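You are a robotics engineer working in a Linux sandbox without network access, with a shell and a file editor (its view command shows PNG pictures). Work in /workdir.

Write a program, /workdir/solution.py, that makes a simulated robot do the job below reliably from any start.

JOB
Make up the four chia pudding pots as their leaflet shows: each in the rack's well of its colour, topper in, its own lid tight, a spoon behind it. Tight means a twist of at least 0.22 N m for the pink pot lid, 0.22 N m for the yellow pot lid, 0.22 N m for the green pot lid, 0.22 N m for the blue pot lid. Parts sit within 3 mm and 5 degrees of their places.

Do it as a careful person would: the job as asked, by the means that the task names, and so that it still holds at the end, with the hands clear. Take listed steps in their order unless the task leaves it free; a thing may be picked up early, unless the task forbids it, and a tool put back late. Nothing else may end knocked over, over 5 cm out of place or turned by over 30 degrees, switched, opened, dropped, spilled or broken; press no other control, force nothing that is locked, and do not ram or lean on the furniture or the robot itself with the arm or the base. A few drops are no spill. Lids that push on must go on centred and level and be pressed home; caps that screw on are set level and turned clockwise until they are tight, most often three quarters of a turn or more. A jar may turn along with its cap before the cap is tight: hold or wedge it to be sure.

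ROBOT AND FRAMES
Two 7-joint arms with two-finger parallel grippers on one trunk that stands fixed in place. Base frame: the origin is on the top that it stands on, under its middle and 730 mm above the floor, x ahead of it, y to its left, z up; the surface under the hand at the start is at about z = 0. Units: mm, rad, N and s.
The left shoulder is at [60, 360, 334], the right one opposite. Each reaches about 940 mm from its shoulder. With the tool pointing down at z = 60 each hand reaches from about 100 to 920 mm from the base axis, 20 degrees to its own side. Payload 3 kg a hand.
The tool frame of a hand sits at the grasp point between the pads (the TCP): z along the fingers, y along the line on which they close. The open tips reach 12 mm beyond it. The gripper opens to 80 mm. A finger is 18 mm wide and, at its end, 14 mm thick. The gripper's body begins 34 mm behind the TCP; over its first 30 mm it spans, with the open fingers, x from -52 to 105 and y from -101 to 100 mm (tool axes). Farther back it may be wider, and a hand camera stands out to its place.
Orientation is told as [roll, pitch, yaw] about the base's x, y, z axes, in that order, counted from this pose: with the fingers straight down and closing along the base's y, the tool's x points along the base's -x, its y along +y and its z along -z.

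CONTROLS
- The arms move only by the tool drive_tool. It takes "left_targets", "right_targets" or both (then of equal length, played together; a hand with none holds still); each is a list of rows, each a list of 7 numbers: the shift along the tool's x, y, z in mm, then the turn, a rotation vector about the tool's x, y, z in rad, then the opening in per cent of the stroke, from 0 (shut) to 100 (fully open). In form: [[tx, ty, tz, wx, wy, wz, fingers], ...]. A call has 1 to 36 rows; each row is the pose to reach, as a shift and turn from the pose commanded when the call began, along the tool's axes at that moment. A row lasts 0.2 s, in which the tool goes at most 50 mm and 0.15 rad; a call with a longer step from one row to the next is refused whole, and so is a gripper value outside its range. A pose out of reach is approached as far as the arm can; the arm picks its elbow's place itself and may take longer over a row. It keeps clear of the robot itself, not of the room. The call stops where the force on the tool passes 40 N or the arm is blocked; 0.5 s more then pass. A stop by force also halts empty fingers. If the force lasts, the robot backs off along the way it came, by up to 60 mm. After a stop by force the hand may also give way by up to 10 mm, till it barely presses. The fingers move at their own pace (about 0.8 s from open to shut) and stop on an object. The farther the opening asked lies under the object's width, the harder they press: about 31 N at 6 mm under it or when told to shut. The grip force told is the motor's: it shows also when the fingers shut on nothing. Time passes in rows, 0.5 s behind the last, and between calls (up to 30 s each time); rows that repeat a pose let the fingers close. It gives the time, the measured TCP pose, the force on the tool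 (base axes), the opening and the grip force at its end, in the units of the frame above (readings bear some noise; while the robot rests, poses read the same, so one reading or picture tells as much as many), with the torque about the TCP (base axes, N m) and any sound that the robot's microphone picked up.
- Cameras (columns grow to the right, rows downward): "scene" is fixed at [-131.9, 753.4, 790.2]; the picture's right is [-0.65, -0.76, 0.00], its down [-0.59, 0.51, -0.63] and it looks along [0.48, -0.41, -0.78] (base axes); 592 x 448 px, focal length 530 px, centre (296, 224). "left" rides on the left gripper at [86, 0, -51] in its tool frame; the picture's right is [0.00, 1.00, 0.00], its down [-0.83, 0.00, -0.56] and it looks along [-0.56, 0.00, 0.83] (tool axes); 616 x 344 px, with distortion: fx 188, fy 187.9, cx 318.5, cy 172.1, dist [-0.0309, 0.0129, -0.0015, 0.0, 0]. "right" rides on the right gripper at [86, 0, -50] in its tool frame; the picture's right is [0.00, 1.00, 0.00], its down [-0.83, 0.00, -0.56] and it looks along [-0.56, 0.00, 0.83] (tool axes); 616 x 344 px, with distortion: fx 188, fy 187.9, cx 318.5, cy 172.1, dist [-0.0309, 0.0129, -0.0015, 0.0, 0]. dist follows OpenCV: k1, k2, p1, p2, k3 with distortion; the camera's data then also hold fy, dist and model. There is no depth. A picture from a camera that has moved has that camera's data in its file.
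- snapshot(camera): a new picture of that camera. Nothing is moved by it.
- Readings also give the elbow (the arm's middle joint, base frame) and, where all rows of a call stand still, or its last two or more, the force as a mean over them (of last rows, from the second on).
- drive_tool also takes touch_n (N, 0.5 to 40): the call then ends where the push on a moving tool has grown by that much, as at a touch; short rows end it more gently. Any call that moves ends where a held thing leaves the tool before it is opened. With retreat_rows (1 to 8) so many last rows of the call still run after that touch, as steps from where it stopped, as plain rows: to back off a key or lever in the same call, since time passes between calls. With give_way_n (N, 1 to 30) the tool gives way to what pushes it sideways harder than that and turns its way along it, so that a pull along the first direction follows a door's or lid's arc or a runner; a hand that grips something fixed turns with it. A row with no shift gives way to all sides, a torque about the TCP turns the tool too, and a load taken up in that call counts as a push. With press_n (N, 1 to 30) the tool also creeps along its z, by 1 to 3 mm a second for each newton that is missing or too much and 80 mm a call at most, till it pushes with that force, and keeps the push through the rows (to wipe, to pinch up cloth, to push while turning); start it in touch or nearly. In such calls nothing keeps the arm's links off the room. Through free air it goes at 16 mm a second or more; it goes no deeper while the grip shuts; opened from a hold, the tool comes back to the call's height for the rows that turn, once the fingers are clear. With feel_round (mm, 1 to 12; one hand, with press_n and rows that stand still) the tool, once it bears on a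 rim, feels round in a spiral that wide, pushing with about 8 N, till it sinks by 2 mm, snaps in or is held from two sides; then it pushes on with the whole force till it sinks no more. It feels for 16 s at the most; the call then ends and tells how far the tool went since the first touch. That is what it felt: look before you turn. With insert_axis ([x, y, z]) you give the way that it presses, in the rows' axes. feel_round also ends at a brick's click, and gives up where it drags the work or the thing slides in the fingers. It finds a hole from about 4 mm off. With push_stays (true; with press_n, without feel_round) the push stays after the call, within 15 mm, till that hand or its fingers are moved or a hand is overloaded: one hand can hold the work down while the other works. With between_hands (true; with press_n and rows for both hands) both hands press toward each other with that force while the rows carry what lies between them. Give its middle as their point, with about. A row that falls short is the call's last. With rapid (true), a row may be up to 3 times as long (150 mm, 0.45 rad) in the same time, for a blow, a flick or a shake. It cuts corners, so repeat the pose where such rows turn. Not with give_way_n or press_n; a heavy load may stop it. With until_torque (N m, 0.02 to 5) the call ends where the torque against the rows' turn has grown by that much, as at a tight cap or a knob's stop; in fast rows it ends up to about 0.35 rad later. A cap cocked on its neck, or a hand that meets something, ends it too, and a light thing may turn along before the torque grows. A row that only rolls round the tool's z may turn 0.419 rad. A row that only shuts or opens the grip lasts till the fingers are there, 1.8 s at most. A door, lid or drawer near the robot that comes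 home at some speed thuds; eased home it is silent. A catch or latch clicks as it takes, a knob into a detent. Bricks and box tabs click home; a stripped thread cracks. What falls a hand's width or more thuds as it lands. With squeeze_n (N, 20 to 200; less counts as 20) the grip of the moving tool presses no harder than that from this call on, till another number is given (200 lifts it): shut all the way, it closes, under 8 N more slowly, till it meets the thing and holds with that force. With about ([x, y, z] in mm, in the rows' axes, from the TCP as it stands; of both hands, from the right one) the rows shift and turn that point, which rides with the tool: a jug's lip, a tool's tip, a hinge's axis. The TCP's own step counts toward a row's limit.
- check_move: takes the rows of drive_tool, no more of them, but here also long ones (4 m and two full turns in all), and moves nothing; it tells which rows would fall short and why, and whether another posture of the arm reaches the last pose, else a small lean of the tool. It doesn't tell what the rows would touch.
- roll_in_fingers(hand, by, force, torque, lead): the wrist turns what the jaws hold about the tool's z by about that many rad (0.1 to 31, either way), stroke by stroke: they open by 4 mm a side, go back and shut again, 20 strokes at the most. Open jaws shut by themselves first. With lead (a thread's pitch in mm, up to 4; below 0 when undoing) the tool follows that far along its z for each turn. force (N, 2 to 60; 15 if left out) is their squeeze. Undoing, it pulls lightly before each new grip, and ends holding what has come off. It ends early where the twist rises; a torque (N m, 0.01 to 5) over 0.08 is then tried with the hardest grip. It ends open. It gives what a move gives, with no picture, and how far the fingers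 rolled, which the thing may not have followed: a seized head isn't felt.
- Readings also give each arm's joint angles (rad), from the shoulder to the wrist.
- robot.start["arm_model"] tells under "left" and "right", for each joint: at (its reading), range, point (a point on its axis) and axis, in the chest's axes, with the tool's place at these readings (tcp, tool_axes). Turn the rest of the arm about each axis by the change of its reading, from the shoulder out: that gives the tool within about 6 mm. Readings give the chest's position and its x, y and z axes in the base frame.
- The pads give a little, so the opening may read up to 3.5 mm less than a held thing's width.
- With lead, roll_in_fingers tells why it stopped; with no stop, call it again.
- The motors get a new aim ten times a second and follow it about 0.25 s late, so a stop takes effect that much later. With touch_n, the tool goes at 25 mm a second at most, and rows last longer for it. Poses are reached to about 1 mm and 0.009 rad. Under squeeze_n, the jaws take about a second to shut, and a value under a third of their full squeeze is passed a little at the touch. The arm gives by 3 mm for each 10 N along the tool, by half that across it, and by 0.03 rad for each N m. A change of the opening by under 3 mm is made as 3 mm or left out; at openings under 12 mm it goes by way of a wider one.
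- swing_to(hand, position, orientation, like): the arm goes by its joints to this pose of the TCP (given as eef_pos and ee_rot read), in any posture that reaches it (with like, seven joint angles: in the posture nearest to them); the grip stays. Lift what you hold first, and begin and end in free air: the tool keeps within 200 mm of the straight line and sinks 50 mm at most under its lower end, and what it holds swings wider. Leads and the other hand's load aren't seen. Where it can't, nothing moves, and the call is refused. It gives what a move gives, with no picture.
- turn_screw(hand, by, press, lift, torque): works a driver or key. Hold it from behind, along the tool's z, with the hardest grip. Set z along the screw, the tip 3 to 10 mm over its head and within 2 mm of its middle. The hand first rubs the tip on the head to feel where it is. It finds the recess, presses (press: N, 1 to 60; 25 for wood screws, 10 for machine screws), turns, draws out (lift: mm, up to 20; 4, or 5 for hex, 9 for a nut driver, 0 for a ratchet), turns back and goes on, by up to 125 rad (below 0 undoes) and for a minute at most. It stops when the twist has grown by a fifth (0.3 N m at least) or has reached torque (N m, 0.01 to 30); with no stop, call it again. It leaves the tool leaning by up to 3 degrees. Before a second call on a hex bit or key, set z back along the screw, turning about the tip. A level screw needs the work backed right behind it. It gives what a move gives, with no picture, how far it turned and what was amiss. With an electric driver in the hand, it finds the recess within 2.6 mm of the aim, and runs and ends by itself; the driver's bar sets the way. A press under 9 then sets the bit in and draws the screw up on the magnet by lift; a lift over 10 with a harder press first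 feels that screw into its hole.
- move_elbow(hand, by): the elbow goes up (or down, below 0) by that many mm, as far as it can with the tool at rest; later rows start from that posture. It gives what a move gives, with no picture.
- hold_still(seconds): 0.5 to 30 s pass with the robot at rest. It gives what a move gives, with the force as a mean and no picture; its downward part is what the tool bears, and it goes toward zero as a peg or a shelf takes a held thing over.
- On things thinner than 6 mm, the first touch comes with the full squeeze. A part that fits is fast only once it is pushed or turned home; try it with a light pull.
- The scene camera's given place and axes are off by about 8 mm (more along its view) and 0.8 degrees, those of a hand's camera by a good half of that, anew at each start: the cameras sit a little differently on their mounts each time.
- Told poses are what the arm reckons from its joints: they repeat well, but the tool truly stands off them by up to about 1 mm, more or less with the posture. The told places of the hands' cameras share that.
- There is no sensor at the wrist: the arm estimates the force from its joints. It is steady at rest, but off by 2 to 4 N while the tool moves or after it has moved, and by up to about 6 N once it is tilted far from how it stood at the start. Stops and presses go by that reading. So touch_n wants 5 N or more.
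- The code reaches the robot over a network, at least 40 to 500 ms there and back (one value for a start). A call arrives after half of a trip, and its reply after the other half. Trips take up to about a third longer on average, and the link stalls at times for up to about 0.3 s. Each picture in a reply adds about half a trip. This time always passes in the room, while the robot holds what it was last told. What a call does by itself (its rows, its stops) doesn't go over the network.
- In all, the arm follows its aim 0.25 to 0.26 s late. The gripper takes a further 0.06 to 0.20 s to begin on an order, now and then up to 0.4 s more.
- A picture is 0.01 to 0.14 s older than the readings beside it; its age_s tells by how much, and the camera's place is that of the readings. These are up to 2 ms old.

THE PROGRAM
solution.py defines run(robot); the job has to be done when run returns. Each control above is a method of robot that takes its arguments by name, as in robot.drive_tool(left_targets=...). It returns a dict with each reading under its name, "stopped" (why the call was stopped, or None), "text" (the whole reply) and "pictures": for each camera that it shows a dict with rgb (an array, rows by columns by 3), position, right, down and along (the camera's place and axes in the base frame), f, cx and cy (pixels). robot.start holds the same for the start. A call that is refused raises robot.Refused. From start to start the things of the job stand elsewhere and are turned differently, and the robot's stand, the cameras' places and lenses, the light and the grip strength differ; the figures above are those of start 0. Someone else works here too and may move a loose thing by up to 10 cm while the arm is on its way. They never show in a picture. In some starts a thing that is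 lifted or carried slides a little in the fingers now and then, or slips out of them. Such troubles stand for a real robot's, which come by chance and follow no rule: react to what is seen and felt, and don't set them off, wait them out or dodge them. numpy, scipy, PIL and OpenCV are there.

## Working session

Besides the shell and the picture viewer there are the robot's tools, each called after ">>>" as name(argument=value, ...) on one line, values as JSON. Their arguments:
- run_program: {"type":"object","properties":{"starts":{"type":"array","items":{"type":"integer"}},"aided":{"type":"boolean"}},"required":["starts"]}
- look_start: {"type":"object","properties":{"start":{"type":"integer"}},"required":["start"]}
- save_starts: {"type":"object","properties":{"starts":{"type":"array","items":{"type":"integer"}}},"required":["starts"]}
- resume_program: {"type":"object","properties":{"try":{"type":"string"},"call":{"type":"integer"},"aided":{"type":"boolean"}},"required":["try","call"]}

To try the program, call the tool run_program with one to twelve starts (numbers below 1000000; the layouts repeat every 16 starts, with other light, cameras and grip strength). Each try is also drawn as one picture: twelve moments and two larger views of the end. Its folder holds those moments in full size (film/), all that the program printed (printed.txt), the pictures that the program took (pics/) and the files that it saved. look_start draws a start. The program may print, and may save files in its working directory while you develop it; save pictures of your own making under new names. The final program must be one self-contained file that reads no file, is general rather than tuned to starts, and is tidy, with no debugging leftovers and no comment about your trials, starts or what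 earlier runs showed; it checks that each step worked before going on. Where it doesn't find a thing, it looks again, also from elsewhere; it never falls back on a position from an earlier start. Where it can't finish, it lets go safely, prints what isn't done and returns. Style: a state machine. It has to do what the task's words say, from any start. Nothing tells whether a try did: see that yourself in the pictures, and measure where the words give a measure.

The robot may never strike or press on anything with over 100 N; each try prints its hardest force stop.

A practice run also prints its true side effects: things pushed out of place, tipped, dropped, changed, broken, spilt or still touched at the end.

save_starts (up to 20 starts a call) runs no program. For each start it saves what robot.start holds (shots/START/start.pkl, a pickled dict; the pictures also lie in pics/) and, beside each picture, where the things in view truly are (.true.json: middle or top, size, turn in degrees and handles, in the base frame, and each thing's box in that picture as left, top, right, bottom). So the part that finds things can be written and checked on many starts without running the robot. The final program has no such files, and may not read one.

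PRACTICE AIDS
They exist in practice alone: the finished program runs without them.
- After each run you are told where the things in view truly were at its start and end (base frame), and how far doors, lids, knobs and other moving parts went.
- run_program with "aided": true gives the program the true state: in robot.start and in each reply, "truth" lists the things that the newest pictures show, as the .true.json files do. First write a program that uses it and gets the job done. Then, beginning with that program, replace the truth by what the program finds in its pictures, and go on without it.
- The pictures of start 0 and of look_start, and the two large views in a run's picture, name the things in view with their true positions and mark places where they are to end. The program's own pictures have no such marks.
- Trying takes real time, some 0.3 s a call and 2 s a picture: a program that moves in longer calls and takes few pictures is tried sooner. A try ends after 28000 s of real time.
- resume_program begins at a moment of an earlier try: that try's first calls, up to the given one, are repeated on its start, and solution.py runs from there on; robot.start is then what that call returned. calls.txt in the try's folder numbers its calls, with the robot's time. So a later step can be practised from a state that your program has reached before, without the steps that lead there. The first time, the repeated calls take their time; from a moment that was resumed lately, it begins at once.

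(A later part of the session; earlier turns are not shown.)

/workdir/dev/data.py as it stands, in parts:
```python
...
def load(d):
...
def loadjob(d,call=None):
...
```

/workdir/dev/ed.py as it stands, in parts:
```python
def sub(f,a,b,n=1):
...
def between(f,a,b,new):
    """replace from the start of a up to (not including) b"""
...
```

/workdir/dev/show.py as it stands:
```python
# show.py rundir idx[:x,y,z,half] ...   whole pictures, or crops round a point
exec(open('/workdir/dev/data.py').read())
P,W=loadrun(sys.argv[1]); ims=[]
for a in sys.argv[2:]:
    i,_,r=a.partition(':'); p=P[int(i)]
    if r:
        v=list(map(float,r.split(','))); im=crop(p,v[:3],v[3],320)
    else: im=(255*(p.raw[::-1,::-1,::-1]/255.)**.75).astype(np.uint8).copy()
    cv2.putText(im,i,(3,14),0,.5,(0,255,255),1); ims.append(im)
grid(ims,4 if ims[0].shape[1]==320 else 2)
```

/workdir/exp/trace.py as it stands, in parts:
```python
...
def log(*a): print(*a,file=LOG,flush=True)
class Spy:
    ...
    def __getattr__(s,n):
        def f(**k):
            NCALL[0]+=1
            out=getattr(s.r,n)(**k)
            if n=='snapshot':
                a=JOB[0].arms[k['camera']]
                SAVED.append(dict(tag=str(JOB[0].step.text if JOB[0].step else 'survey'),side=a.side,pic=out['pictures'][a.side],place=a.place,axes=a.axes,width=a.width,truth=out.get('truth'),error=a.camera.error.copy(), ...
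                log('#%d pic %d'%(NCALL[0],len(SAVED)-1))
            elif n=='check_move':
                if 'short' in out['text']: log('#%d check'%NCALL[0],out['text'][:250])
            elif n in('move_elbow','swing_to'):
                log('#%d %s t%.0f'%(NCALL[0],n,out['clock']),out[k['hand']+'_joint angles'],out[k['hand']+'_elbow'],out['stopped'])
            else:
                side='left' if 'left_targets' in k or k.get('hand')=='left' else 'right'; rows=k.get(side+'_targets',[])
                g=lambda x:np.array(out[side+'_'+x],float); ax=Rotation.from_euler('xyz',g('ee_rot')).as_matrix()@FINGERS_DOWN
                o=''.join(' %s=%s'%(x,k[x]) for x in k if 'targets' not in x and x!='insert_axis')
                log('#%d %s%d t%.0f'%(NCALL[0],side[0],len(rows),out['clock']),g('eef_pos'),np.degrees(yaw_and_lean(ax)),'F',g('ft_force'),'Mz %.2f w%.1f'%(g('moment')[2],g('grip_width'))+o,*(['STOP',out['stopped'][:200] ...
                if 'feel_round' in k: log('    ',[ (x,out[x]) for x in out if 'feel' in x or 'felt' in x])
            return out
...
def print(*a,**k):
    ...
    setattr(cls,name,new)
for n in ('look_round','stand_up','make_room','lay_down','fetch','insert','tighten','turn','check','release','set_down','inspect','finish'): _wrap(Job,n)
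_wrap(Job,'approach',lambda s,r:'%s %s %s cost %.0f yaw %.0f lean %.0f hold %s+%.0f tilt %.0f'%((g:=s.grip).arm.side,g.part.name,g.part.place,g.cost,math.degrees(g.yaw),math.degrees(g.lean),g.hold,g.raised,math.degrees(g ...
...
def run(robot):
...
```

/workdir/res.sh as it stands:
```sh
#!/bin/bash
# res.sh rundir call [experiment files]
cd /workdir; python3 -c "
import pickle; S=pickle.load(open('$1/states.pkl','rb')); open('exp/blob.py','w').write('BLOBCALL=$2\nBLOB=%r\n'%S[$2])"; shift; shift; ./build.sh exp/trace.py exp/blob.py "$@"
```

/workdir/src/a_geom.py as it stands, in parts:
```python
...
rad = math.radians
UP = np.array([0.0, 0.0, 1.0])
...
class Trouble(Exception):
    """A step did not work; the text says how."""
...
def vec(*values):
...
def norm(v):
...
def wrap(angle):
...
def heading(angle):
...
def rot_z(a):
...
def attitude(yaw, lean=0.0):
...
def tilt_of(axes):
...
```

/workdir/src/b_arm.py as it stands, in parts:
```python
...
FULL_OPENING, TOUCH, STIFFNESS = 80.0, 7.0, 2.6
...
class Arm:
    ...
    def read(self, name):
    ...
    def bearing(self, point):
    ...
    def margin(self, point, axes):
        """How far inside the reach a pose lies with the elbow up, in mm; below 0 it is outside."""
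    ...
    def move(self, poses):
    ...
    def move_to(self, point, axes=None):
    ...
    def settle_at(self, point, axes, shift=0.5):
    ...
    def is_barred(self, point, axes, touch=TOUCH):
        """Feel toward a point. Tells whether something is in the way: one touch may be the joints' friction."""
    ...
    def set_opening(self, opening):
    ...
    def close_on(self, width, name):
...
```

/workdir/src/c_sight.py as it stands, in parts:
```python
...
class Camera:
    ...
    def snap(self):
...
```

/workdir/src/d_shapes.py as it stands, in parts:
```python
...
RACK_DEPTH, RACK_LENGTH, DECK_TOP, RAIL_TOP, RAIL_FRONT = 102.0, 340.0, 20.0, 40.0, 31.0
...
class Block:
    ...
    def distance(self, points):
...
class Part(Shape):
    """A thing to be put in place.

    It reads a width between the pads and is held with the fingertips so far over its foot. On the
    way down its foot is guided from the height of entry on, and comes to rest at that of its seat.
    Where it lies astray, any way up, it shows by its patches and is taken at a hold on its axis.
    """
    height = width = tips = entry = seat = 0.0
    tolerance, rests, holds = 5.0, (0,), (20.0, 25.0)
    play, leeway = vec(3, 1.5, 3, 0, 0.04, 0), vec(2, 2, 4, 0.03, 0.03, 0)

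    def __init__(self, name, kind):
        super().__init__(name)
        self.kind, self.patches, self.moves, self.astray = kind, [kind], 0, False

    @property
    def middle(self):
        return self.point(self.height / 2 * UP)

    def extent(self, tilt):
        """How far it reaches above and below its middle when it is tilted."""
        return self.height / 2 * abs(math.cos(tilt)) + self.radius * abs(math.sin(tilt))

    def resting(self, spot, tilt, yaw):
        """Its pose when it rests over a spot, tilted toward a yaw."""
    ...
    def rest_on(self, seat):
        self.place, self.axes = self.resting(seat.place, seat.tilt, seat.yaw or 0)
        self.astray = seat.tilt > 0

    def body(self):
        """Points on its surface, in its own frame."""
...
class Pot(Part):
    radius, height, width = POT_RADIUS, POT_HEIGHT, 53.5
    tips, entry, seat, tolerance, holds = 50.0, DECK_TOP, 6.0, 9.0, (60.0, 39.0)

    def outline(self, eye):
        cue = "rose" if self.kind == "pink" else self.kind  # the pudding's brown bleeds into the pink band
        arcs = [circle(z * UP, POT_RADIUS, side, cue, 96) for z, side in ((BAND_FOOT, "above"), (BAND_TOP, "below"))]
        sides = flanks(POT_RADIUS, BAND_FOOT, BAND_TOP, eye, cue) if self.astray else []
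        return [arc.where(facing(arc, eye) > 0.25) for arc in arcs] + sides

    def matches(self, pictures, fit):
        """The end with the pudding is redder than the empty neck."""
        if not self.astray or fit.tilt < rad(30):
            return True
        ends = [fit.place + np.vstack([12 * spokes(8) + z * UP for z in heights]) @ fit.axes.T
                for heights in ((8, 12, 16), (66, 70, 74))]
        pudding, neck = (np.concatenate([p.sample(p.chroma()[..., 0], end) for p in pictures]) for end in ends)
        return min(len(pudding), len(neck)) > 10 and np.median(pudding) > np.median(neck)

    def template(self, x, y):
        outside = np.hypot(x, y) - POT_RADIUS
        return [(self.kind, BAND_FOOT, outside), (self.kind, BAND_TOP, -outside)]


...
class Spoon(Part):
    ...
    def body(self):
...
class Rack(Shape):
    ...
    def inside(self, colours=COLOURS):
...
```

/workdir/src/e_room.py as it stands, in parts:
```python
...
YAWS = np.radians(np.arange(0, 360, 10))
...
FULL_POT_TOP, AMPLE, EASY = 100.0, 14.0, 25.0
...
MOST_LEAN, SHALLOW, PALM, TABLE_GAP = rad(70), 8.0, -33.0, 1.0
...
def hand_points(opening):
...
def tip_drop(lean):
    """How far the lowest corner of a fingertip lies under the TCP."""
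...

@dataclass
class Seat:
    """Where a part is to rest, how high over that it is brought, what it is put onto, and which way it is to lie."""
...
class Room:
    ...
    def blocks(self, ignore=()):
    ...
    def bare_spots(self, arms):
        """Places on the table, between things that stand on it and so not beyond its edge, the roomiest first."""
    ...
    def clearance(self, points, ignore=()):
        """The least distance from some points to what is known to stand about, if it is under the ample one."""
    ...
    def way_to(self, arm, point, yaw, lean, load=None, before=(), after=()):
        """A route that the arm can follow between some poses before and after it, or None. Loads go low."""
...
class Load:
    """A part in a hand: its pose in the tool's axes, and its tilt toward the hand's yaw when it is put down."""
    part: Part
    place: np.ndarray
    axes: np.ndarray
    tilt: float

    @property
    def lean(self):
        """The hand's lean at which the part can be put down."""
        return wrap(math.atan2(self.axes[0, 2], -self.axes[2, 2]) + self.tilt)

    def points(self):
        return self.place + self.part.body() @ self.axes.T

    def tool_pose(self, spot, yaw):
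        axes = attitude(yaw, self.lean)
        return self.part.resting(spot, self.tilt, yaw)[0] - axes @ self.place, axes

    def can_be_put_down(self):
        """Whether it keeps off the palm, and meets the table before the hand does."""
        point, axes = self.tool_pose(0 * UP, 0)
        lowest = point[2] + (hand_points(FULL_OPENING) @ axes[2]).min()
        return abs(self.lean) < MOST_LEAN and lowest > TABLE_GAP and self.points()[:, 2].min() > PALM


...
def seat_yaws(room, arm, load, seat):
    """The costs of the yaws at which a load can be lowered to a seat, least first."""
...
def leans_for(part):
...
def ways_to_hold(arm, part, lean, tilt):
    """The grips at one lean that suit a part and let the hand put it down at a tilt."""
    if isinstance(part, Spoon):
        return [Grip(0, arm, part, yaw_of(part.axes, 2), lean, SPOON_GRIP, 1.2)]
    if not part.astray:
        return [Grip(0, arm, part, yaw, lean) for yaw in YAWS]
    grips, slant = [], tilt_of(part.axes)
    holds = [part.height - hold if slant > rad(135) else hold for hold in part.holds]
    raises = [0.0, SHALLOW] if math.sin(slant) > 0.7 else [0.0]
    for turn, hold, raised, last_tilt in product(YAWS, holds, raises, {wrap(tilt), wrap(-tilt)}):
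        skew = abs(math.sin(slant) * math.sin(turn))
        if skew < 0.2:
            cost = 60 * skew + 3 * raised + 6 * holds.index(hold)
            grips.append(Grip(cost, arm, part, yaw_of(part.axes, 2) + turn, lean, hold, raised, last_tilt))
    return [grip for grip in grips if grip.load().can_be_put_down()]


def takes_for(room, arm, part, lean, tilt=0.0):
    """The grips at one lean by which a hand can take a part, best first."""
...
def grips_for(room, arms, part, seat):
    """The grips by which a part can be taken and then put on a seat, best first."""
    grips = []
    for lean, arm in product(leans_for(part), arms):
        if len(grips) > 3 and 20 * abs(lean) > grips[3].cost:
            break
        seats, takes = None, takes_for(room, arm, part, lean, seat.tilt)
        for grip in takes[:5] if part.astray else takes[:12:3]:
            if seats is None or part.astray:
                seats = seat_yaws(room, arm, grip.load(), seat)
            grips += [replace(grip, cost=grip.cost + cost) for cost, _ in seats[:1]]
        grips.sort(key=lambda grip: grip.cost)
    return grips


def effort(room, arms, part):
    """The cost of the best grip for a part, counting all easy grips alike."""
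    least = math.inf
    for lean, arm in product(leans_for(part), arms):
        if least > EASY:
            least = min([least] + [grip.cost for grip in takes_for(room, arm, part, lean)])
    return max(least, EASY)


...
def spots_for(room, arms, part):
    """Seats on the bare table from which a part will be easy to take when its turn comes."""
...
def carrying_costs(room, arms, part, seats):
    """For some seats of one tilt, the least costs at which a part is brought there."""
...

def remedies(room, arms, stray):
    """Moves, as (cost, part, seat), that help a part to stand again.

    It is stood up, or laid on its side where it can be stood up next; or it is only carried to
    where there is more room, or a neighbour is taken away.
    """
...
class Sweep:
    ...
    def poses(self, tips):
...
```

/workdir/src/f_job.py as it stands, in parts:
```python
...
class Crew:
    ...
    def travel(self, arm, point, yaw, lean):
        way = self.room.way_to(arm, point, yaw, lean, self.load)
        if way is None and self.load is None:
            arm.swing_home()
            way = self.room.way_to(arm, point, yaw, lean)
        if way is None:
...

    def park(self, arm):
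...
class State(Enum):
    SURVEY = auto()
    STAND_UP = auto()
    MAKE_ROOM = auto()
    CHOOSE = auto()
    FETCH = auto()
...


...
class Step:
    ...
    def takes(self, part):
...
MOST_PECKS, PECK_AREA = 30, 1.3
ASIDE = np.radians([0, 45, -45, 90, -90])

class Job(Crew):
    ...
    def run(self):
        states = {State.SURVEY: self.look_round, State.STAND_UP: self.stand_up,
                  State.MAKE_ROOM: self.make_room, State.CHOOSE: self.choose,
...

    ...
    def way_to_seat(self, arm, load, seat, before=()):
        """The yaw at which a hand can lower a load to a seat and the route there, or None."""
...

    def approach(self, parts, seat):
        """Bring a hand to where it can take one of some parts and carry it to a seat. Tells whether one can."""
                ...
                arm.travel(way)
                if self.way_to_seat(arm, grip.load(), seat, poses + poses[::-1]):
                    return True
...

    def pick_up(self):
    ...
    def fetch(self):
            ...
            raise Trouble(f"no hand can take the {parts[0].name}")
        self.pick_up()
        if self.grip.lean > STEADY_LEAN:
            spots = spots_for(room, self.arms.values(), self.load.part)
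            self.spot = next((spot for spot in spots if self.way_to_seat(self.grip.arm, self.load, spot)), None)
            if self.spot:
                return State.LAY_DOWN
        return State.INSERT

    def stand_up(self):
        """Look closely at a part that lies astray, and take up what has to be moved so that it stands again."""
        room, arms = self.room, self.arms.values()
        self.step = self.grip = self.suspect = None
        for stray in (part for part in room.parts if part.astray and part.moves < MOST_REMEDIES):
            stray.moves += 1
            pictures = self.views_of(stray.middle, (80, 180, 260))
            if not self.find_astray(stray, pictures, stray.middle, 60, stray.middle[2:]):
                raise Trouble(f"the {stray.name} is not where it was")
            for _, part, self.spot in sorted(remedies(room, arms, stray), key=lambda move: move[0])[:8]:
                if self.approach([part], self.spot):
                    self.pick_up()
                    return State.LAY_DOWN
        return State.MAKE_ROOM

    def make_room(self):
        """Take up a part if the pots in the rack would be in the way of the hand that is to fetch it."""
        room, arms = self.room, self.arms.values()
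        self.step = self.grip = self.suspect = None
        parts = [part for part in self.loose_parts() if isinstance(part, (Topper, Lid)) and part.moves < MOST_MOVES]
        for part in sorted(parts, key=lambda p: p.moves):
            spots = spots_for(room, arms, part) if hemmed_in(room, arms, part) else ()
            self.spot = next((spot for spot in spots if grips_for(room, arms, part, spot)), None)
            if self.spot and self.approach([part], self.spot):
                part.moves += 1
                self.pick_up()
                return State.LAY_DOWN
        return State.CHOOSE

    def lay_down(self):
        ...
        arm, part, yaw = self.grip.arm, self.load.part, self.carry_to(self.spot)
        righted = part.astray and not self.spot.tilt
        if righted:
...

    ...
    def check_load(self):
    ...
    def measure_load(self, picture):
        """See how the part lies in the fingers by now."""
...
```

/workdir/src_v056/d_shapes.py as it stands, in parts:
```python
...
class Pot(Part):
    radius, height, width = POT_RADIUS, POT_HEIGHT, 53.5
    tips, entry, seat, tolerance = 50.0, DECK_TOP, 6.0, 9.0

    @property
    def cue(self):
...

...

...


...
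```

```bash
cd /workdir; python3 - <<'E'
exec(open('/workdir/dev/ed.py').read())
sub(S,'''    tolerance, rests, holds = 5.0, (0,), (20.0, 25.0)
''','''    tolerance, rests, holds, settles = 5.0, (0,), (20.0, 25.0), rad(28)
''')
sub(S,'''    tips, entry, seat, tolerance, holds = 50.0, DECK_TOP, 6.0, 9.0, (60.0, 39.0)
''','''    tips, entry, seat, tolerance = 50.0, DECK_TOP, 6.0, 9.0
    holds, settles = (60.0, 39.0), rad(10)
''')
sub(S,'''it shows by its patches and is taken at a hold on its axis.
''','''it shows by its patches and is taken at a hold on its axis.
    From a small tilt it settles on its foot by itself.
''')
sub(S,'''        self.place, self.axes = self.resting(seat.place, seat.tilt, seat.yaw or 0)
        self.astray = seat.tilt > 0
''','''        self.astray = seat.tilt > self.settles
        self.place, self.axes = self.resting(seat.place, seat.tilt * self.astray, seat.yaw or 0)
''')
sub(S,'''    def extent(self, tilt):''','''    @property
    def upside_down(self):
        return tilt_of(self.axes) > rad(120)

    def extent(self, tilt):''')
between(R,'''    def can_be_put_down(self):''','''@dataclass
class Grip''','''    def can_be_let_go(self):
        """Whether it keeps off the palm, and points away to be handed over or meets the table before the hand."""
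        point, axes = self.tool_pose(0 * UP, 0)
        lowest = point[2] + (hand_points(FULL_OPENING) @ axes[2]).min()
        suits = self.axes[2, 2] > 0.9 if self.part.upside_down else abs(self.lean) < MOST_LEAN and lowest > TABLE_GAP
        return suits and self.points()[:, 2].min() > PALM


''')
sub(R,"can_be_put_down()","can_be_let_go()")
sub(R,"if slant > rad(135) else hold","if part.upside_down else hold")
sub(R,"{wrap(tilt), wrap(-tilt)}","{tilt, -tilt}")
between(R,'''    """The grips by which a part can be taken and then put on a seat''','''        if len(grips) > 3''','''    """The grips by which a part can be taken and then put on a seat, if there is one, best first."""
    grips = []
    for lean, arm in product(leans_for(part), arms):
''')
sub(R,'''        seats, takes = None, takes_for(room, arm, part, lean, seat.tilt)
        for grip in takes[:5] if part.astray else takes[:12:3]:
            if seats is None or part.astray:
                seats = seat_yaws(room, arm, grip.load(), seat)
''','''        seats, takes = [(0, None)], takes_for(room, arm, part, lean, seat.tilt if seat else 0.0)
        for grip in takes[:5] if part.astray else takes[:12:3]:
            if seat and (part.astray or grip is takes[0]):
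                seats = seat_yaws(room, arm, grip.load(), seat)
''')
between(R,'def remedies(','''@dataclass
class Sweep''','''def ways_to_stand(room, arms, stray):
    """Seats with their costs: where a part that lies on its side is stood up, or is laid to be stood up next."""
    rest, moved = copy.copy(room), copy.copy(stray)
    rest.parts = [part for part in room.parts if part is not stray]
    stands = list(islice(spots_for(rest, arms, stray), 8))
    ways = [(cost + 15 * (tilt > 0), seat) for tilt in (0.0, stray.settles)
            for cost, seat in carrying_costs(room, arms, stray, [replace(seat, tilt=tilt) for seat in stands])]
    if all(cost > 3 * EASY for cost, _ in ways):
        beds = [Seat(spot, tilt=math.pi / 2, yaw=yaw) for spot, yaw in product(rest.bare_spots(arms), YAWS[::3])]
        for cost, bed in carrying_costs(room, arms, stray, beds):
            moved.rest_on(bed)
            change = norm(moved.middle - stray.middle) + 80 * norm(moved.axes[:, 2] - stray.axes[:, 2])
            if change > 40 and rest.clearance(moved.point(moved.body())) > 5:
                ways.append((cost + effort(rest, arms, moved, moved.settles) + 40, bed))
    return [way for way in ways if way[0] < math.inf]


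def remedies(room, arms, stray):
    """Moves, as (cost, part, seat), that help a part to stand again. Without a seat it goes to the other hand."""
    ways = [(effort(room, arms, stray), None)] if stray.upside_down else ways_to_stand(room, arms, stray)
    moves = [(cost, stray, seat) for cost, seat in ways]
    for part in room.parts:
        gap = stray.blocks()[0].distance(part.place + UP) - part.radius
        if gap < 25 and not (part.astray or isinstance(part, Spoon) or part in room.rack.inside()):
            seats = list(islice(spots_for(room, arms, part), 3))
            moves += [(cost + gap + 120, part, seat) for cost, seat in carrying_costs(room, arms, part, seats)]
    return sorted(moves, key=lambda move: move[0])


''')
sub(R,"def effort(room, arms, part):","def effort(room, arms, part, tilt=0.0):")
sub(R,"for grip in takes_for(room, arm, part, lean)])","for grip in takes_for(room, arm, part, lean, tilt)])")
sub(J,"sorted(remedies(room, arms, stray), key=lambda move: move[0])[:8]","remedies(room, arms, stray)[:8]")
sub(J,'''                    self.pick_up()
                    return State.LAY_DOWN
        return State.MAKE_ROOM
''','''                    self.pick_up()
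                    return State.LAY_DOWN if self.spot else State.HAND_OVER
        return State.MAKE_ROOM

    def hand_over(self):
        """Hold out a part that is upside down, and let the other hand take it by its other end."""
        giver, part = self.grip.arm, self.load.part
        taker = next(arm for arm in self.arms.values() if arm is not giver)
        yaw, self.load.tilt = taker.outward * math.pi / 2, math.pi / 2
        self.travel(giver, self.load.tool_pose(MEETING, yaw)[0], yaw, self.load.lean)
        self.measure_load(giver.camera.snap())
        giver.settle_at(*self.load.tool_pose(MEETING, yaw))
        self.check_load()
        load, self.load = self.load, None
        point = giver.place + giver.axes @ (load.place + (part.tips + tip_drop(0)) * load.axes[:, 2])
        level, away = attitude(-yaw, -math.pi / 2), 110 * heading(yaw)
        across = max((level @ rot_z(side * math.pi / 2) for side in (-1, 1)), key=lambda axes: taker.margin(point, axes))
        self.parked.discard(taker)
        taker.opening = FULL_OPENING
        self.travel(taker, point + away, -yaw, -math.pi / 2)
        taker.move([(point + away, across), (point + 0.4 * away, across)])
        if taker.is_barred(point, across):
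            raise Trouble(f"the fingers met something beside the {part.name}")
        taker.close_on(part.width, part.name)
        giver.set_opening(FULL_OPENING)
        giver.move_to(giver.place - away)
        self.park(giver)
        part.rest_on(Seat(part.middle - part.extent(tilt_of(part.axes)) * UP))
        self.worker, self.grip = taker, Grip(0, taker, part, taker.bearing(part.place), 0.0)
        self.load = self.grip.load()
        taker.move([(point + 0.4 * away, level)])
        self.check_load()
        self.spot = self.spot_for_load()
        return State.LAY_DOWN
''')
sub(J,'''            spots = spots_for(room, self.arms.values(), self.load.part)
            self.spot = next((spot for spot in spots if self.way_to_seat(self.grip.arm, self.load, spot)), None)
''','''            self.spot = self.spot_for_load()
''')
sub(J,'''    def approach(self, parts, seat):''','''    def spot_for_load(self):
        spots = spots_for(self.room, self.arms.values(), self.load.part)
        return next((spot for spot in spots if self.way_to_seat(self.grip.arm, self.load, spot)), None)

    def approach(self, parts, seat):''')
sub(J,"if self.way_to_seat(arm, grip.load(), seat, poses + poses[::-1]):","if seat is None or self.way_to_seat(arm, grip.load(), seat, poses + poses[::-1]):")
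sub(J,"    STAND_UP = auto()\n","    STAND_UP = auto()\n    HAND_OVER = auto()\n")
sub(J,"State.STAND_UP: self.stand_up,","State.STAND_UP: self.stand_up, State.HAND_OVER: self.hand_over,")
sub(J,"ASIDE = np","MEETING = vec(450, 0, 350)\nASIDE = np")
sub(J,"righted = part.astray and not self.spot.tilt","righted = part.astray and self.spot.yaw is None")
sub(T,"'stand_up','make_room'","'stand_up','hand_over','make_room'")
E
python3 - <<'E'
exec(open('/workdir/dev/data.py').read())
job=loadjob('runs/054_start1063',522)
for x,z in ((400,380),(450,380),(520,380),(450,300),(520,300)):
  for side,arm in job.arms.items():
    yaw=-arm.outward*math.pi/2
    print(x,z,side,[[round(arm.margin(vec(x,arm.outward*y,z),attitude(yaw,rad(l))@rot_z(rad(r)))) for l,r in ((-90,0),(-65,0),(-115,0),(-90,90),(-90,-90))] for y in (0,110)])
E
```

```text
400 380 right [[-88, 127, -118, -88, -88], [-109, 89, -136, -109, -109]]
400 380 left [[-88, 126, -118, -88, -88], [-109, 89, -136, -109, -109]]
450 380 right [[-90, 138, -116, -90, -90], [-109, 134, -133, -109, -109]]
450 380 left [[-90, 138, -116, -90, -90], [-109, 134, -133, -109, -109]]
520 380 right [[-91, 140, -111, -91, -91], [-110, 140, -129, -110, -110]]
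520 380 left [[-91, 140, -111, -91, -91], [-110, 140, -129, -110, -110]]
450 300 right [[-93, 132, -123, -93, -93], [-110, 118, -139, -110, -110]]
450 300 left [[-93, 132, -123, -93, -93], [-110, 118, -139, -110, -110]]
520 300 right [[-93, 140, -117, -93, -93], [-110, 140, -133, -110, -110]]
520 300 left [[-93, 140, -117, -93, -93], [-110, 140, -133, -110, -110]]
```

```bash
cd /workdir; python3 - <<'E'
exec(open('/workdir/dev/ed.py').read())
between(J,'''        yaw, self.load.tilt = taker''','''    def make_room(''','''        yaw, self.load.tilt = taker.outward * math.pi / 2, math.pi / 2
        away = 110 * heading(yaw)
        self.travel(giver, MEETING - away, yaw, MEETING_LEAN)
        self.measure_load(giver.camera.snap())
        giver.settle_at(*self.load.tool_pose(MEETING, yaw))
        self.check_load()
        point = giver.place + giver.axes @ (self.load.place + (part.tips + tip_drop(0)) * self.load.axes[:, 2])
        level = attitude(-yaw, -math.pi / 2)
        across = level @ rot_z(yaw)
        self.parked.discard(taker)
        taker.opening = FULL_OPENING
        self.travel(taker, point + away, -yaw, MEETING_LEAN)
        taker.move([(point + away, level), (point + away, across), (point + 0.4 * away, across)])
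        if taker.is_barred(point, across):
            raise Trouble(f"the fingers met something beside the {part.name}")
        taker.close_on(part.width, part.name)
        giver.set_opening(FULL_OPENING)
        part.rest_on(Seat(part.middle - part.extent(tilt_of(part.axes)) * UP))
        self.worker, self.grip = taker, Grip(0, taker, part, taker.bearing(part.place), 0.0)
        self.load = self.grip.load()
        giver.move([(MEETING - away, giver.axes), (MEETING - away, attitude(yaw, MEETING_LEAN))])
        self.park(giver)
        taker.move([(point, level), (point, attitude(-yaw, MEETING_LEAN))])
        self.check_load()
        self.spot = self.spot_for_load()
        if not self.spot:
            raise Trouble(f"there is no room for the {part.name}")
        return State.LAY_DOWN

''')
sub(J,"MEETING = vec(450, 0, 350)","MEETING, MEETING_LEAN = vec(460, 0, 320), rad(-50)")
sub(J,'''        way = self.room.way_to(arm, point, yaw, lean, self.load)
        if way is None and self.load is None:
''','''        load = self.load if arm is self.worker else None
        way = self.room.way_to(arm, point, yaw, lean, load)
        if way is None and load is None:
''')
E
cat > exp/fall.py <<'E'
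def experiment(job):
    # survey, stand up, then stop at the first CHOOSE after the part is in
    Job.look_round=LR
    ch=Job.choose; n=[0]
    def choose(self):
        n[0]+=1
        return State.END if n[0]>NCH else ch(self)
    Job.choose=choose
    for s in job.steps: s.tries=0
    job.surveys=0
    job.run()
LR=Job.look_round; NCH=1
E
sed -i "s/\*(\['STOP',out/*([g('joint angles')] if abs(ax[2,2])<.4 else []),*(['STOP',out/" exp/trace.py
./res.sh runs/054_start1063 522 exp/fall.py
```

```text
(no output)
```

>>> resume_program(try="054_start1063", call=522)

```text
start 1063: the program ran to its end; ended at 1653 s after 105 calls; force stops 0; side effects: none; picture: runs/058_start1063/film.png
truly, at the start (base frame, mm): white pot rack middle [273.0, 100.0, 20.0], turned -90.0 degrees; pink pudding pot middle [271.0, -204.0, 39.0], turned -111.0 degrees; strawberry topper middle [89.0, -203.0, 13.0], turned -65.0 degrees; bamboo spoon middle [421.0, 191.0, 20.0], turned 87.0 degrees; yellow pudding pot middle [407.0, 286.0, 39.0], turned -120.0 degrees; granola topper middle [72.0, 212.0, 13.0], turned -61.0 degrees; bamboo spoon middle [419.0, 145.0, 20.0], turned 87.0 degrees; green pudding pot middle [306.0, 407.0, 39.0], turned -61.0 degrees; strawberry topper middle [165.0, 243.0, 13.0], turned -76.0 degrees; bamboo spoon middle [416.0, 99.0, 20.0], turned 87.0 degrees; blue pudding pot middle [436.0, -60.0, 39.0], turned -120.0 degrees; granola topper middle [313.0, -120.0, 13.0], turned -86.0 degrees; bamboo spoon middle [414.0, 53.0, 20.0], turned 87.0 degrees; pink pot lid middle [180.0, 381.0, 14.0], turned -90.0 degrees; yellow pot lid middle [106.0, -8.0, 14.0], turned -90.0 degrees; green pot lid middle [473.0, -194.0, 14.0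], turned -71.0 degrees
truly, at the end (base frame, mm): white pot rack middle [276.0, 100.0, 20.0], turned -90.0 degrees; pink pudding pot middle [262.0, 229.0, 45.0], turned 92.0 degrees; strawberry topper middle [261.0, 56.0, 84.0], turned -75.0 degrees; bamboo spoon middle [421.0, 191.0, 20.0], turned 87.0 degrees; yellow pudding pot middle [260.0, 143.0, 45.0], turned 148.0 degrees; granola topper middle [262.0, -29.0, 84.0], turned -119.0 degrees; bamboo spoon middle [419.0, 145.0, 20.0], turned 87.0 degrees; green pudding pot middle [261.0, 56.0, 45.0], turned -131.0 degrees; strawberry topper middle [261.0, 229.0, 84.0], turned 166.0 degrees; bamboo spoon middle [416.0, 99.0, 20.0], turned 87.0 degrees; blue pudding pot middle [262.0, -29.0, 45.0], turned -169.0 degrees; granola topper middle [260.0, 144.0, 84.0], turned -139.0 degrees; bamboo spoon middle [414.0, 53.0, 20.0], turned 87.0 degrees; pink pot lid middle [262.0, 229.0, 86.0], turned 56.0 degrees; yellow pot lid middle [260.0, 143.0, 86.0], turned -160.0 degrees; green pot lid middle [261.0, 56.0, 91.0], turned 107.0 degrees
```

```bash
cd /workdir; grep -v "check\|fit near\|fit rack\|fit spoon" runs/058_start1063/log.txt | sed 's/STOP stopped in row \([0-9]*\) ([a-z]* hand): the \([a-z]*\) .*/STOP \2/' | cut -c1-170 | awk '/== stand_up/{f=1} f' | head -60
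```

```text
== stand_up pink lid tight
#560 r10 t1483 [ 423.4 -213.6  188.4] [-40.   15.8] F [-1.4 -0.3  1.1] Mz 0.12 w79.8
#561 move_elbow t1484 [-0.161, -0.159, 0.476, 2.621, 0.408, 0.857, 0.702] [87.9, -326.1, 657.9] None
#562 pic 8
#564 r17 t1490 [ 423.7 -227.7  187.6] [40.1 16. ] F [0.  1.1 0. ] Mz 0.16 w79.8
#565 move_elbow t1492 [-0.082, -0.112, 0.466, 2.56, -0.044, 0.946, -0.293] [100.9, -326.0, 656.0] None
#566 pic 9
   find_astray True [('green lid', array([ 433.9, -220.5,   14.8]), 180, -114)]
#568 r9 t1501 [ 434.2 -220.3  116. ] [5.7 0.3] F [-0.1 -0.2  1.6] Mz 0.29 w79.8
#569 move_elbow t1503 [-0.113, 0.03, 0.463, 2.726, -0.04, 0.393, 0.288] [146.8, -333.1, 648.0] None
   approach right green lid [ 433.9 -220.3   28.6] cost 1 yaw 6 lean 0 hold 7.5+0 tilt 0
#570 pic 10
   fit green lid [ 433.5 -219.9   28.6] d [-0.4  0.4  0. ] tilt 179.5 sup 0.72 n 92
#571 r2 t1505 [ 434.  -220.2  116. ] [ 5.7 -0.2] F [-0.7 -1.1  1.2] Mz 0.24 w79.8
#572 r16 t1510 [ 432.9 -219.9   51. ] [ 5.2 -0.1] F [-1.   0.3  1.9] Mz 0.14 w79.8 touch_n=9
#573 r8 t1512 [ 433.3 -220.1   21.2] [5.7 0.3] F [-0.5  0.7  0.7] Mz 0.28 w79.8 touch_n=7.0
#574 r2 t1515 [ 433.2 -220.2   21.2] [5.7 0.3] F [-0.4  0.6  0.7] Mz 0.28 w58.8
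#575 r4 t1516 [ 433.8 -220.3  116.4] [ 5.7 -0.1] F [-1.2 -0.8 -1.3] Mz 0.14 w58.8
== hand_over 
#577 r17 t1522 [ 459.9 -110.3  320.8] [ 89.8 -50.3] F [-1.3  0.2 -1.3] Mz -0.06 w58.8
#578 pic 11
   fit green lid [ 459.6 -114.6  325.2] d [-0.1  1.2 -0.5] tilt 129.4 sup 0.96 n 65
   fit green lid [ 459.6 -114.8  325.2] d [-0.1  4.2  3.3] tilt 129.5 sup 0.97 n 66
   fit green lid [ 459.6 -114.8  325.2] d [-0.1  7.4  7.1] tilt 129.5 sup 0.99 n 67
   fit green lid [ 459.7 -126.1  316.9] d [-0.  -0.7  2.7] tilt 127.4 sup 0.31 n 23
   measure_load [-0.5  0.2 -6.3] lean -89.9
#579 r7 t1526 [460.1  -8.2 348. ] [ 90.2 -89.7] F [-3.1  1.1 -0.7] Mz -0.24 w58.8 [ 0.6 -0.1 -0.2  2.5  1.9  1.3 -2.5]
#580 r2 t1527 [459.4  -7.4 348.9] [ 90.2 -90. ] F [-2.4  0.7 -0.9] Mz -0.16 w58.8 [ 0.6 -0.1 -0.2  2.5  1.9  1.3 -2.5]
#581 r2 t1529 [460.7  -7.8 348.7] [ 89.8 -89.8] F [-3.7  1.9 -0.1] Mz -0.35 w58.8 [ 0.6 -0.1 -0.2  2.5  1.9  1.3 -2.5]
#583 l36 t1538 [483.7 204.8 357.3] [-71.4 -44. ] F [-0.9  2.4 -1.4] Mz 0.16 w79.5
#584 l7 t1540 [460.6 114.1 349.5] [-89.9 -50. ] F [ 1.   0.5 -2.8] Mz -0.17 w79.5
#585 move_elbow t1543 [0.565, -0.347, -0.22, 2.532, 1.021, 0.897, -1.874] [43.0, 391.9, 659.0] None
#586 l22 t1550 [460.4  47.4 348.5] [165.   89.1] F [-0.6  1.2  0.9] Mz -0.16 w79.5 [ 1.9 -1.6 -1.5  2.7  0.   0.1 -3.1]
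#587 l11 t1553 [460.5   4.4 349.3] [165.2  89.1] F [-0.5  2.7  1.6] Mz -0.14 w79.5 touch_n=7.0 [ 2.1 -1.5 -1.5  2.6 -0.   0.  -3.1]
#588 l2 t1555 [460.4   4.5 349.3] [165.2  89.1] F [-0.6  2.8  1.6] Mz -0.13 w58.8 [ 2.1 -1.5 -1.5  2.6 -0.   0.  -3.1]
#589 r2 t1557 [460.5  -7.6 349. ] [ 89.8 -89.8] F [-1.5  2.   1. ] Mz -0.21 w79.8 [ 0.6 -0.1 -0.2  2.5  1.9  1.3 -2.5]
#590 r10 t1560 [ 460.7 -109.5  320.2] [ 89.9 -49.9] F [-3.2 -0.4 -1. ] Mz -0.05 w79.8
#592 r36 t1569 [ 284.2 -614.8  388.2] [-41.1  -6.1] F [ 1.1 -0.1  1.3] Mz 0.29 w79.8
#593 r7 t1571 [ 220.8 -636.7  399.1] [-60.3   0.2] F [0.8 0.7 0.9] Mz 0.20 w79.8
#594 l20 t1576 [460.8   3.9 349.2] [-89.8 -50.3] F [-2.2  0.3 -1.6] Mz 0.09 w58.8
== lay_down 
#597 l17 t1583 [ 299.6 -180.1   48.9] [-59.9  -0. ] F [ 0.1 -0.3 -0.5] Mz -0.01 w58.8
#598 move_elbow t1585 [1.316, 0.593, -0.154, 2.044, 0.18, 0.517, -0.016] [134.0, 127.0, 550.2] None
#599 l9 t1588 [ 300.3 -180.2   18.6] [-59.9  -0. ] F [ 0.5 -0.9 -0.5] Mz -0.08 w58.8 touch_n=7.0 STOP force
#600 l2 t1589 [ 300.4 -180.2   18.6] [-60.   0.] F [ 0.7 -1.2 -1.2] Mz -0.09 w70.8
#601 l3 t1591 [ 300.  -180.3   73.8] [-60.   0.] F [-0.5  2.5 -1.1] Mz -0.14 w70.8
#602 pic 12
   fit green lid [ 300.6 -179.5    0. ] d [0.6 0.6 0. ] tilt 0.0 sup 0.92 n 136
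   fit green lid [ 341.5 -151.4    0. ] d [1.5 2.7 0. ] tilt 0.0 sup 0.05 n 7
   fit green lid [ 256.7 -203.5    0. ] d [-3.3  0.6  0. ] tilt 0.0 sup 0.04 n 6
   fit green lid [ 324.3 -223.1    0. ] d [-1.7 -3.   0. ] tilt 0.0 sup 0.06 n 9
   fit green lid [ 275.8 -222.5    0. ] d [-0.2 -2.4  0. ] tilt 0.0 sup 0.04 n 5
   fit green lid [ 300.6 -179.5    0. ] d [0.6 0.6 0. ] tilt 0.0 sup 0.92 n 136
   fit green lid [ 300.2 -178.7   27.5] d [-0.4  0.7  0. ] tilt 180.0 sup 0.66 n 83
   fit green lid [ 300.2 -178.7   27.5] d [-0.4  0.7  0. ] tilt 180.0 sup 0.66 n 83
== stand_up 
== make_room 
STATE 602
== fetch green lid on
#604 l36 t1603 [416.7 528.8 384.2] [27.1 -0.1] F [ 1.9  1.7 -3.4] Mz -0.03 w70.8
```

View /workdir/runs/058_start1063/film.png

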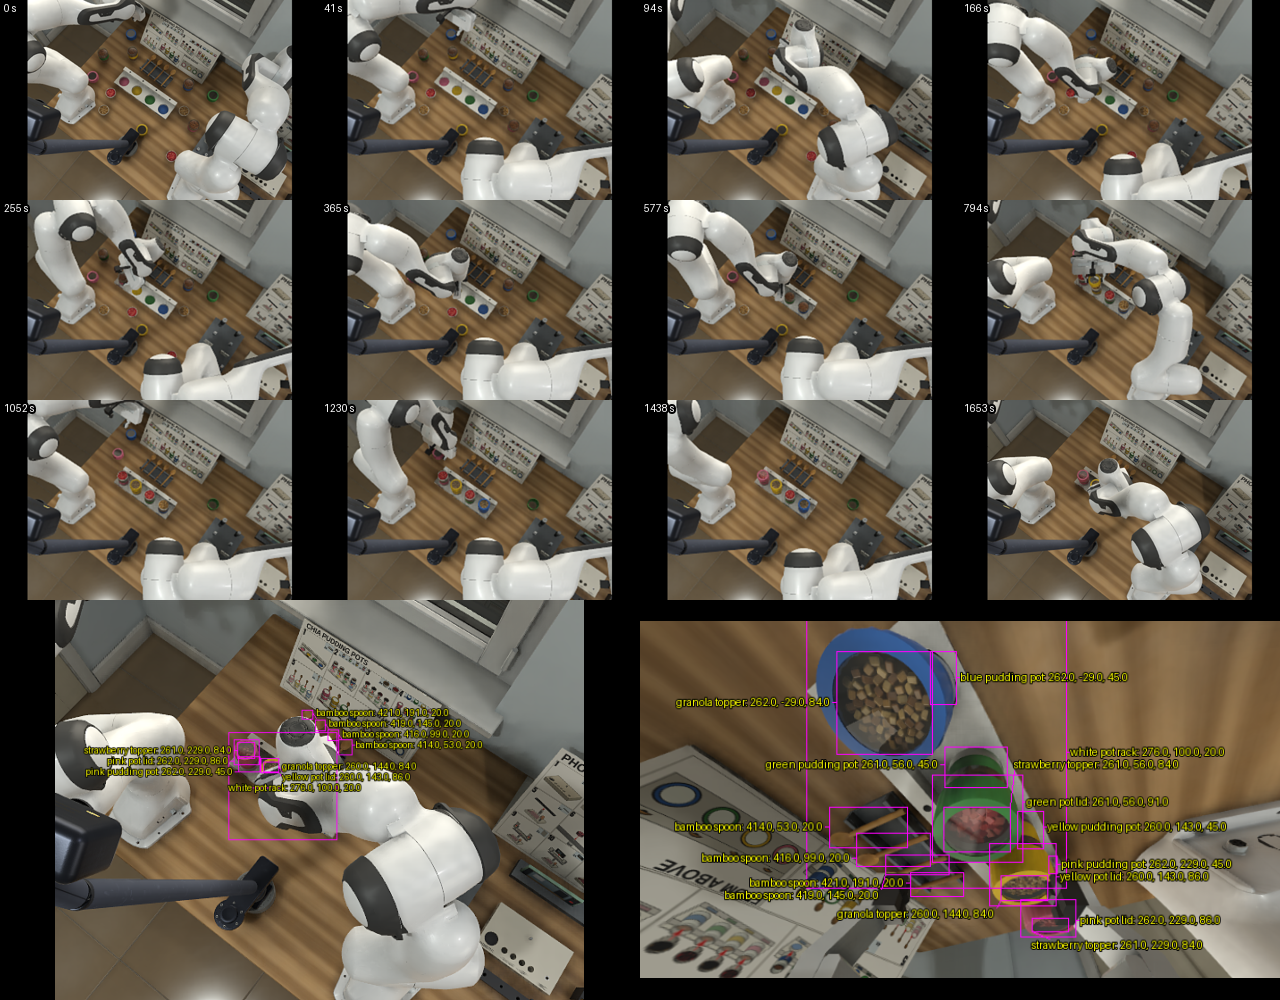

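```bash
cd /workdir; python3 - <<'E'
exec(open('/workdir/dev/ed.py').read())
sub(J,"across = level @ rot_z(yaw)","across = level @ rot_z(-yaw)")
E
cat > sl.sh <<'E'
#!/bin/bash
# sl.sh rundir : the log of the stray handling
grep -v "check\|fit \|move_elbow\| pic " $1/log.txt | awk '/^#/ && !/STOP|SOUND/ {next} {print}' | sed 's/STOP stopped in row \([0-9]*\) ([a-z]* hand): the \([a-z]*\) .*/STOP \2/' | awk '/^== /{f=($2~/stand_up|hand_over|lay_down|release|set_down|look_round/)} f||/^!!|^DROP/' | grep -v "^== \(stand_up\|look_round\|release\)" | cut -c1-${W:-150}
E
chmod +x sl.sh; ./res.sh runs/054_start1057 212 exp/fall.py
```

```text
(no output)
```

>>> resume_program(try="054_start1057", call=212)

```text
start 1057: the program ran to its end; ended at 2062 s after 513 calls; force stops 0; side effects: none; picture: runs/059_start1057/film.png
truly, at the start (base frame, mm): white pot rack middle [334.0, 148.0, 20.0], turned -90.0 degrees; pink pudding pot middle [390.0, -167.0, 39.0], turned -106.0 degrees; strawberry topper middle [110.0, -144.0, 13.0], turned -77.0 degrees; bamboo spoon middle [466.0, 183.0, 20.0], turned 89.0 degrees; yellow pudding pot middle [449.0, 326.0, 39.0], turned -119.0 degrees; granola topper middle [195.0, 371.0, 13.0], turned -103.0 degrees; bamboo spoon middle [465.0, 137.0, 20.0], turned 89.0 degrees; green pudding pot middle [377.0, 461.0, 39.0], turned -89.0 degrees; strawberry topper middle [227.0, 295.0, 13.0], turned -85.0 degrees; bamboo spoon middle [464.0, 91.0, 20.0], turned 89.0 degrees; blue pudding pot middle [478.0, -68.0, 39.0], turned -109.0 degrees; granola topper middle [347.0, -84.0, 13.0], turned -163.0 degrees; bamboo spoon middle [463.0, 45.0, 20.0], turned 89.0 degrees; pink pot lid middle [198.0, 465.0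, 14.0], turned -78.0 degrees; yellow pot lid middle [240.0, -107.0, 14.0], turned -66.0 degrees; green pot lid middle [470.0, -173.0, 14.0], turned 0.0 degrees
truly, at the end (base frame, mm): white pot rack middle [334.0, 148.0, 20.0], turned -90.0 degrees; pink pudding pot middle [318.0, 278.0, 45.0], turned 145.0 degrees; strawberry topper middle [110.0, -144.0, 13.0], turned -77.0 degrees; bamboo spoon middle [466.0, 183.0, 20.0], turned 89.0 degrees; yellow pudding pot middle [319.0, 192.0, 45.0], turned -164.0 degrees; granola topper middle [195.0, 371.0, 13.0], turned -103.0 degrees; bamboo spoon middle [465.0, 137.0, 20.0], turned 89.0 degrees; green pudding pot middle [304.0, 103.0, 44.0], turned -105.0 degrees; strawberry topper middle [162.0, 254.0, 13.0], turned -82.0 degrees; bamboo spoon middle [464.0, 91.0, 20.0], turned 89.0 degrees; blue pudding pot middle [320.0, 19.0, 45.0], turned -80.0 degrees; granola topper middle [347.0, -84.0, 13.0], turned -163.0 degrees; bamboo spoon middle [463.0, 45.0, 20.0], turned 89.0 degrees; pink pot lid middle [198.0, 465.0, 14.0], turned -78.0 degrees; yellow pot lid middle [240.0, -107.0, 14.0], turned -66.0 degrees; green pot lid middle [470.0, -173.0, 14.0], turned 0.0 degrees
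Looking round: the green pot is not where it was
Looking round: the green pot is not where it was
Looking round: the green pot is not where it was
Looking round: the green pot is not where it was
Looking round: the green pot is not where it was
Looking round: the green pot is not where it was
Looking round: the green pot is not where it was
Looking round: the green pot is not where it was
green pot in its well: the part has not been found
```

```bash
cd /workdir; ./sl.sh $(ls -d runs/* | tail -1) | head -40
```

```text
   find_astray True [('green pot', array([303.3, 103.4,  43.9]), 68, -175)]
   find_astray True [('green pot', array([303.2, 103.6,  44.2]), 68, -176)]
   approach left green pot [339.3 106.4  29.8] cost 31 yaw 4 lean -12 hold 60.0+0 tilt 0
!! Looking round: the green pot is not where it was
   find_astray True [('green pot', array([304.5, 103.3,  45.3]), 70, -176)]
   find_astray True [('green pot', array([303.5, 103.5,  43.7]), 69, -175)]
   approach right green pot [339.7 106.5  29.7] cost 59 yaw -175 lean 40 hold 60.0+0 tilt 0
!! Looking round: the green pot is not where it was
   find_astray True [('green pot', array([303.9, 103.4,  45.7]), 69, -174)]
   find_astray True [('green pot', array([303.5, 103.3,  44. ]), 69, -175)]
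   approach left green pot [339.8 106.2  29.8] cost 83 yaw 5 lean 0 hold 60.0+0 tilt 0
!! Looking round: the green pot is not where it was
   find_astray True [('green pot', array([304.2, 103.7,  43.5]), 71, -176)]
   find_astray True [('green pot', array([303.1, 103.2,  44.1]), 68, -175)]
   approach right green pot [339.2 106.1  29.6] cost 109 yaw 175 lean 48 hold 60.0+0 tilt 0
!! Looking round: the green pot is not where it was
   find_astray True [('green pot', array([304.8, 104. ,  44.8]), 72, -176)]
   find_astray True [('green pot', array([303.2, 103.6,  44.2]), 69, -175)]
   approach left green pot [339.4 106.5  30. ] cost 124 yaw 5 lean 0 hold 60.0+0 tilt 0
!! Looking round: the green pot is not where it was
   find_astray True [('green pot', array([303.7, 103.6,  47. ]), 69, -175)]
   find_astray True [('green pot', array([303.3, 103.4,  44.2]), 69, -175)]
   approach left green pot [339.5 106.3  29.9] cost 151 yaw -165 lean 40 hold 60.0+0 tilt 0
!! Looking round: the green pot is not where it was
   find_astray True [('green pot', array([304.2, 103.6,  43.4]), 71, -175)]
   find_astray True [('green pot', array([303.2, 103.8,  44.4]), 69, -176)]
   approach left green pot [339.4 106.6  30.1] cost 167 yaw -6 lean 0 hold 60.0+0 tilt 0
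!! Looking round: the green pot is not where it was
   find_astray True [('green pot', array([303.6, 103.7,  43.6]), 70, -175)]
   find_astray True [('green pot', array([303.5, 103.4,  43.9]), 69, -175)]
   approach right green pot [339.8 106.3  29.9] cost 174 yaw 175 lean 55 hold 60.0+0 tilt 0
!! Looking round: the green pot is not where it was
   find_astray True [('green pot', array([303.1, 103.4,  45.2]), 67, -175)]
!! green pot in its well: the part has not been found
   find_astray True [('green pot', array([302.7, 103.5,  44.4]), 66, -175)]
```

```bash
cd /workdir; grep -A3 "approach.*green pot" runs/059_start1057/log.txt | grep "pic\|fit" | cut -c1-120 | head -8; python3 dev/show.py runs/059_start1057 $(grep -A1 "approach.*green pot" runs/059_start1057/log.txt | grep pic | head -4 | awk '{print $3}')
```

```text
#266 pic 10
   fit green pot [339.1 106.4  29.8] d [-0.2 -0.   0. ] tilt 68.3 sup 0.56 n 48
#323 pic 21
   fit green pot [339.9 106.3  29.7] d [ 0.2 -0.1  0. ] tilt 69.0 sup 0.93 n 91
#376 pic 32
   fit green pot [339.6 106.6  29.8] d [-0.2  0.4  0. ] tilt 68.7 sup 0.77 n 71
#432 pic 43
   fit green pot [339.1 105.9  29.6] d [-0.1 -0.2  0. ] tilt 68.3 sup 0.88 n 86
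```

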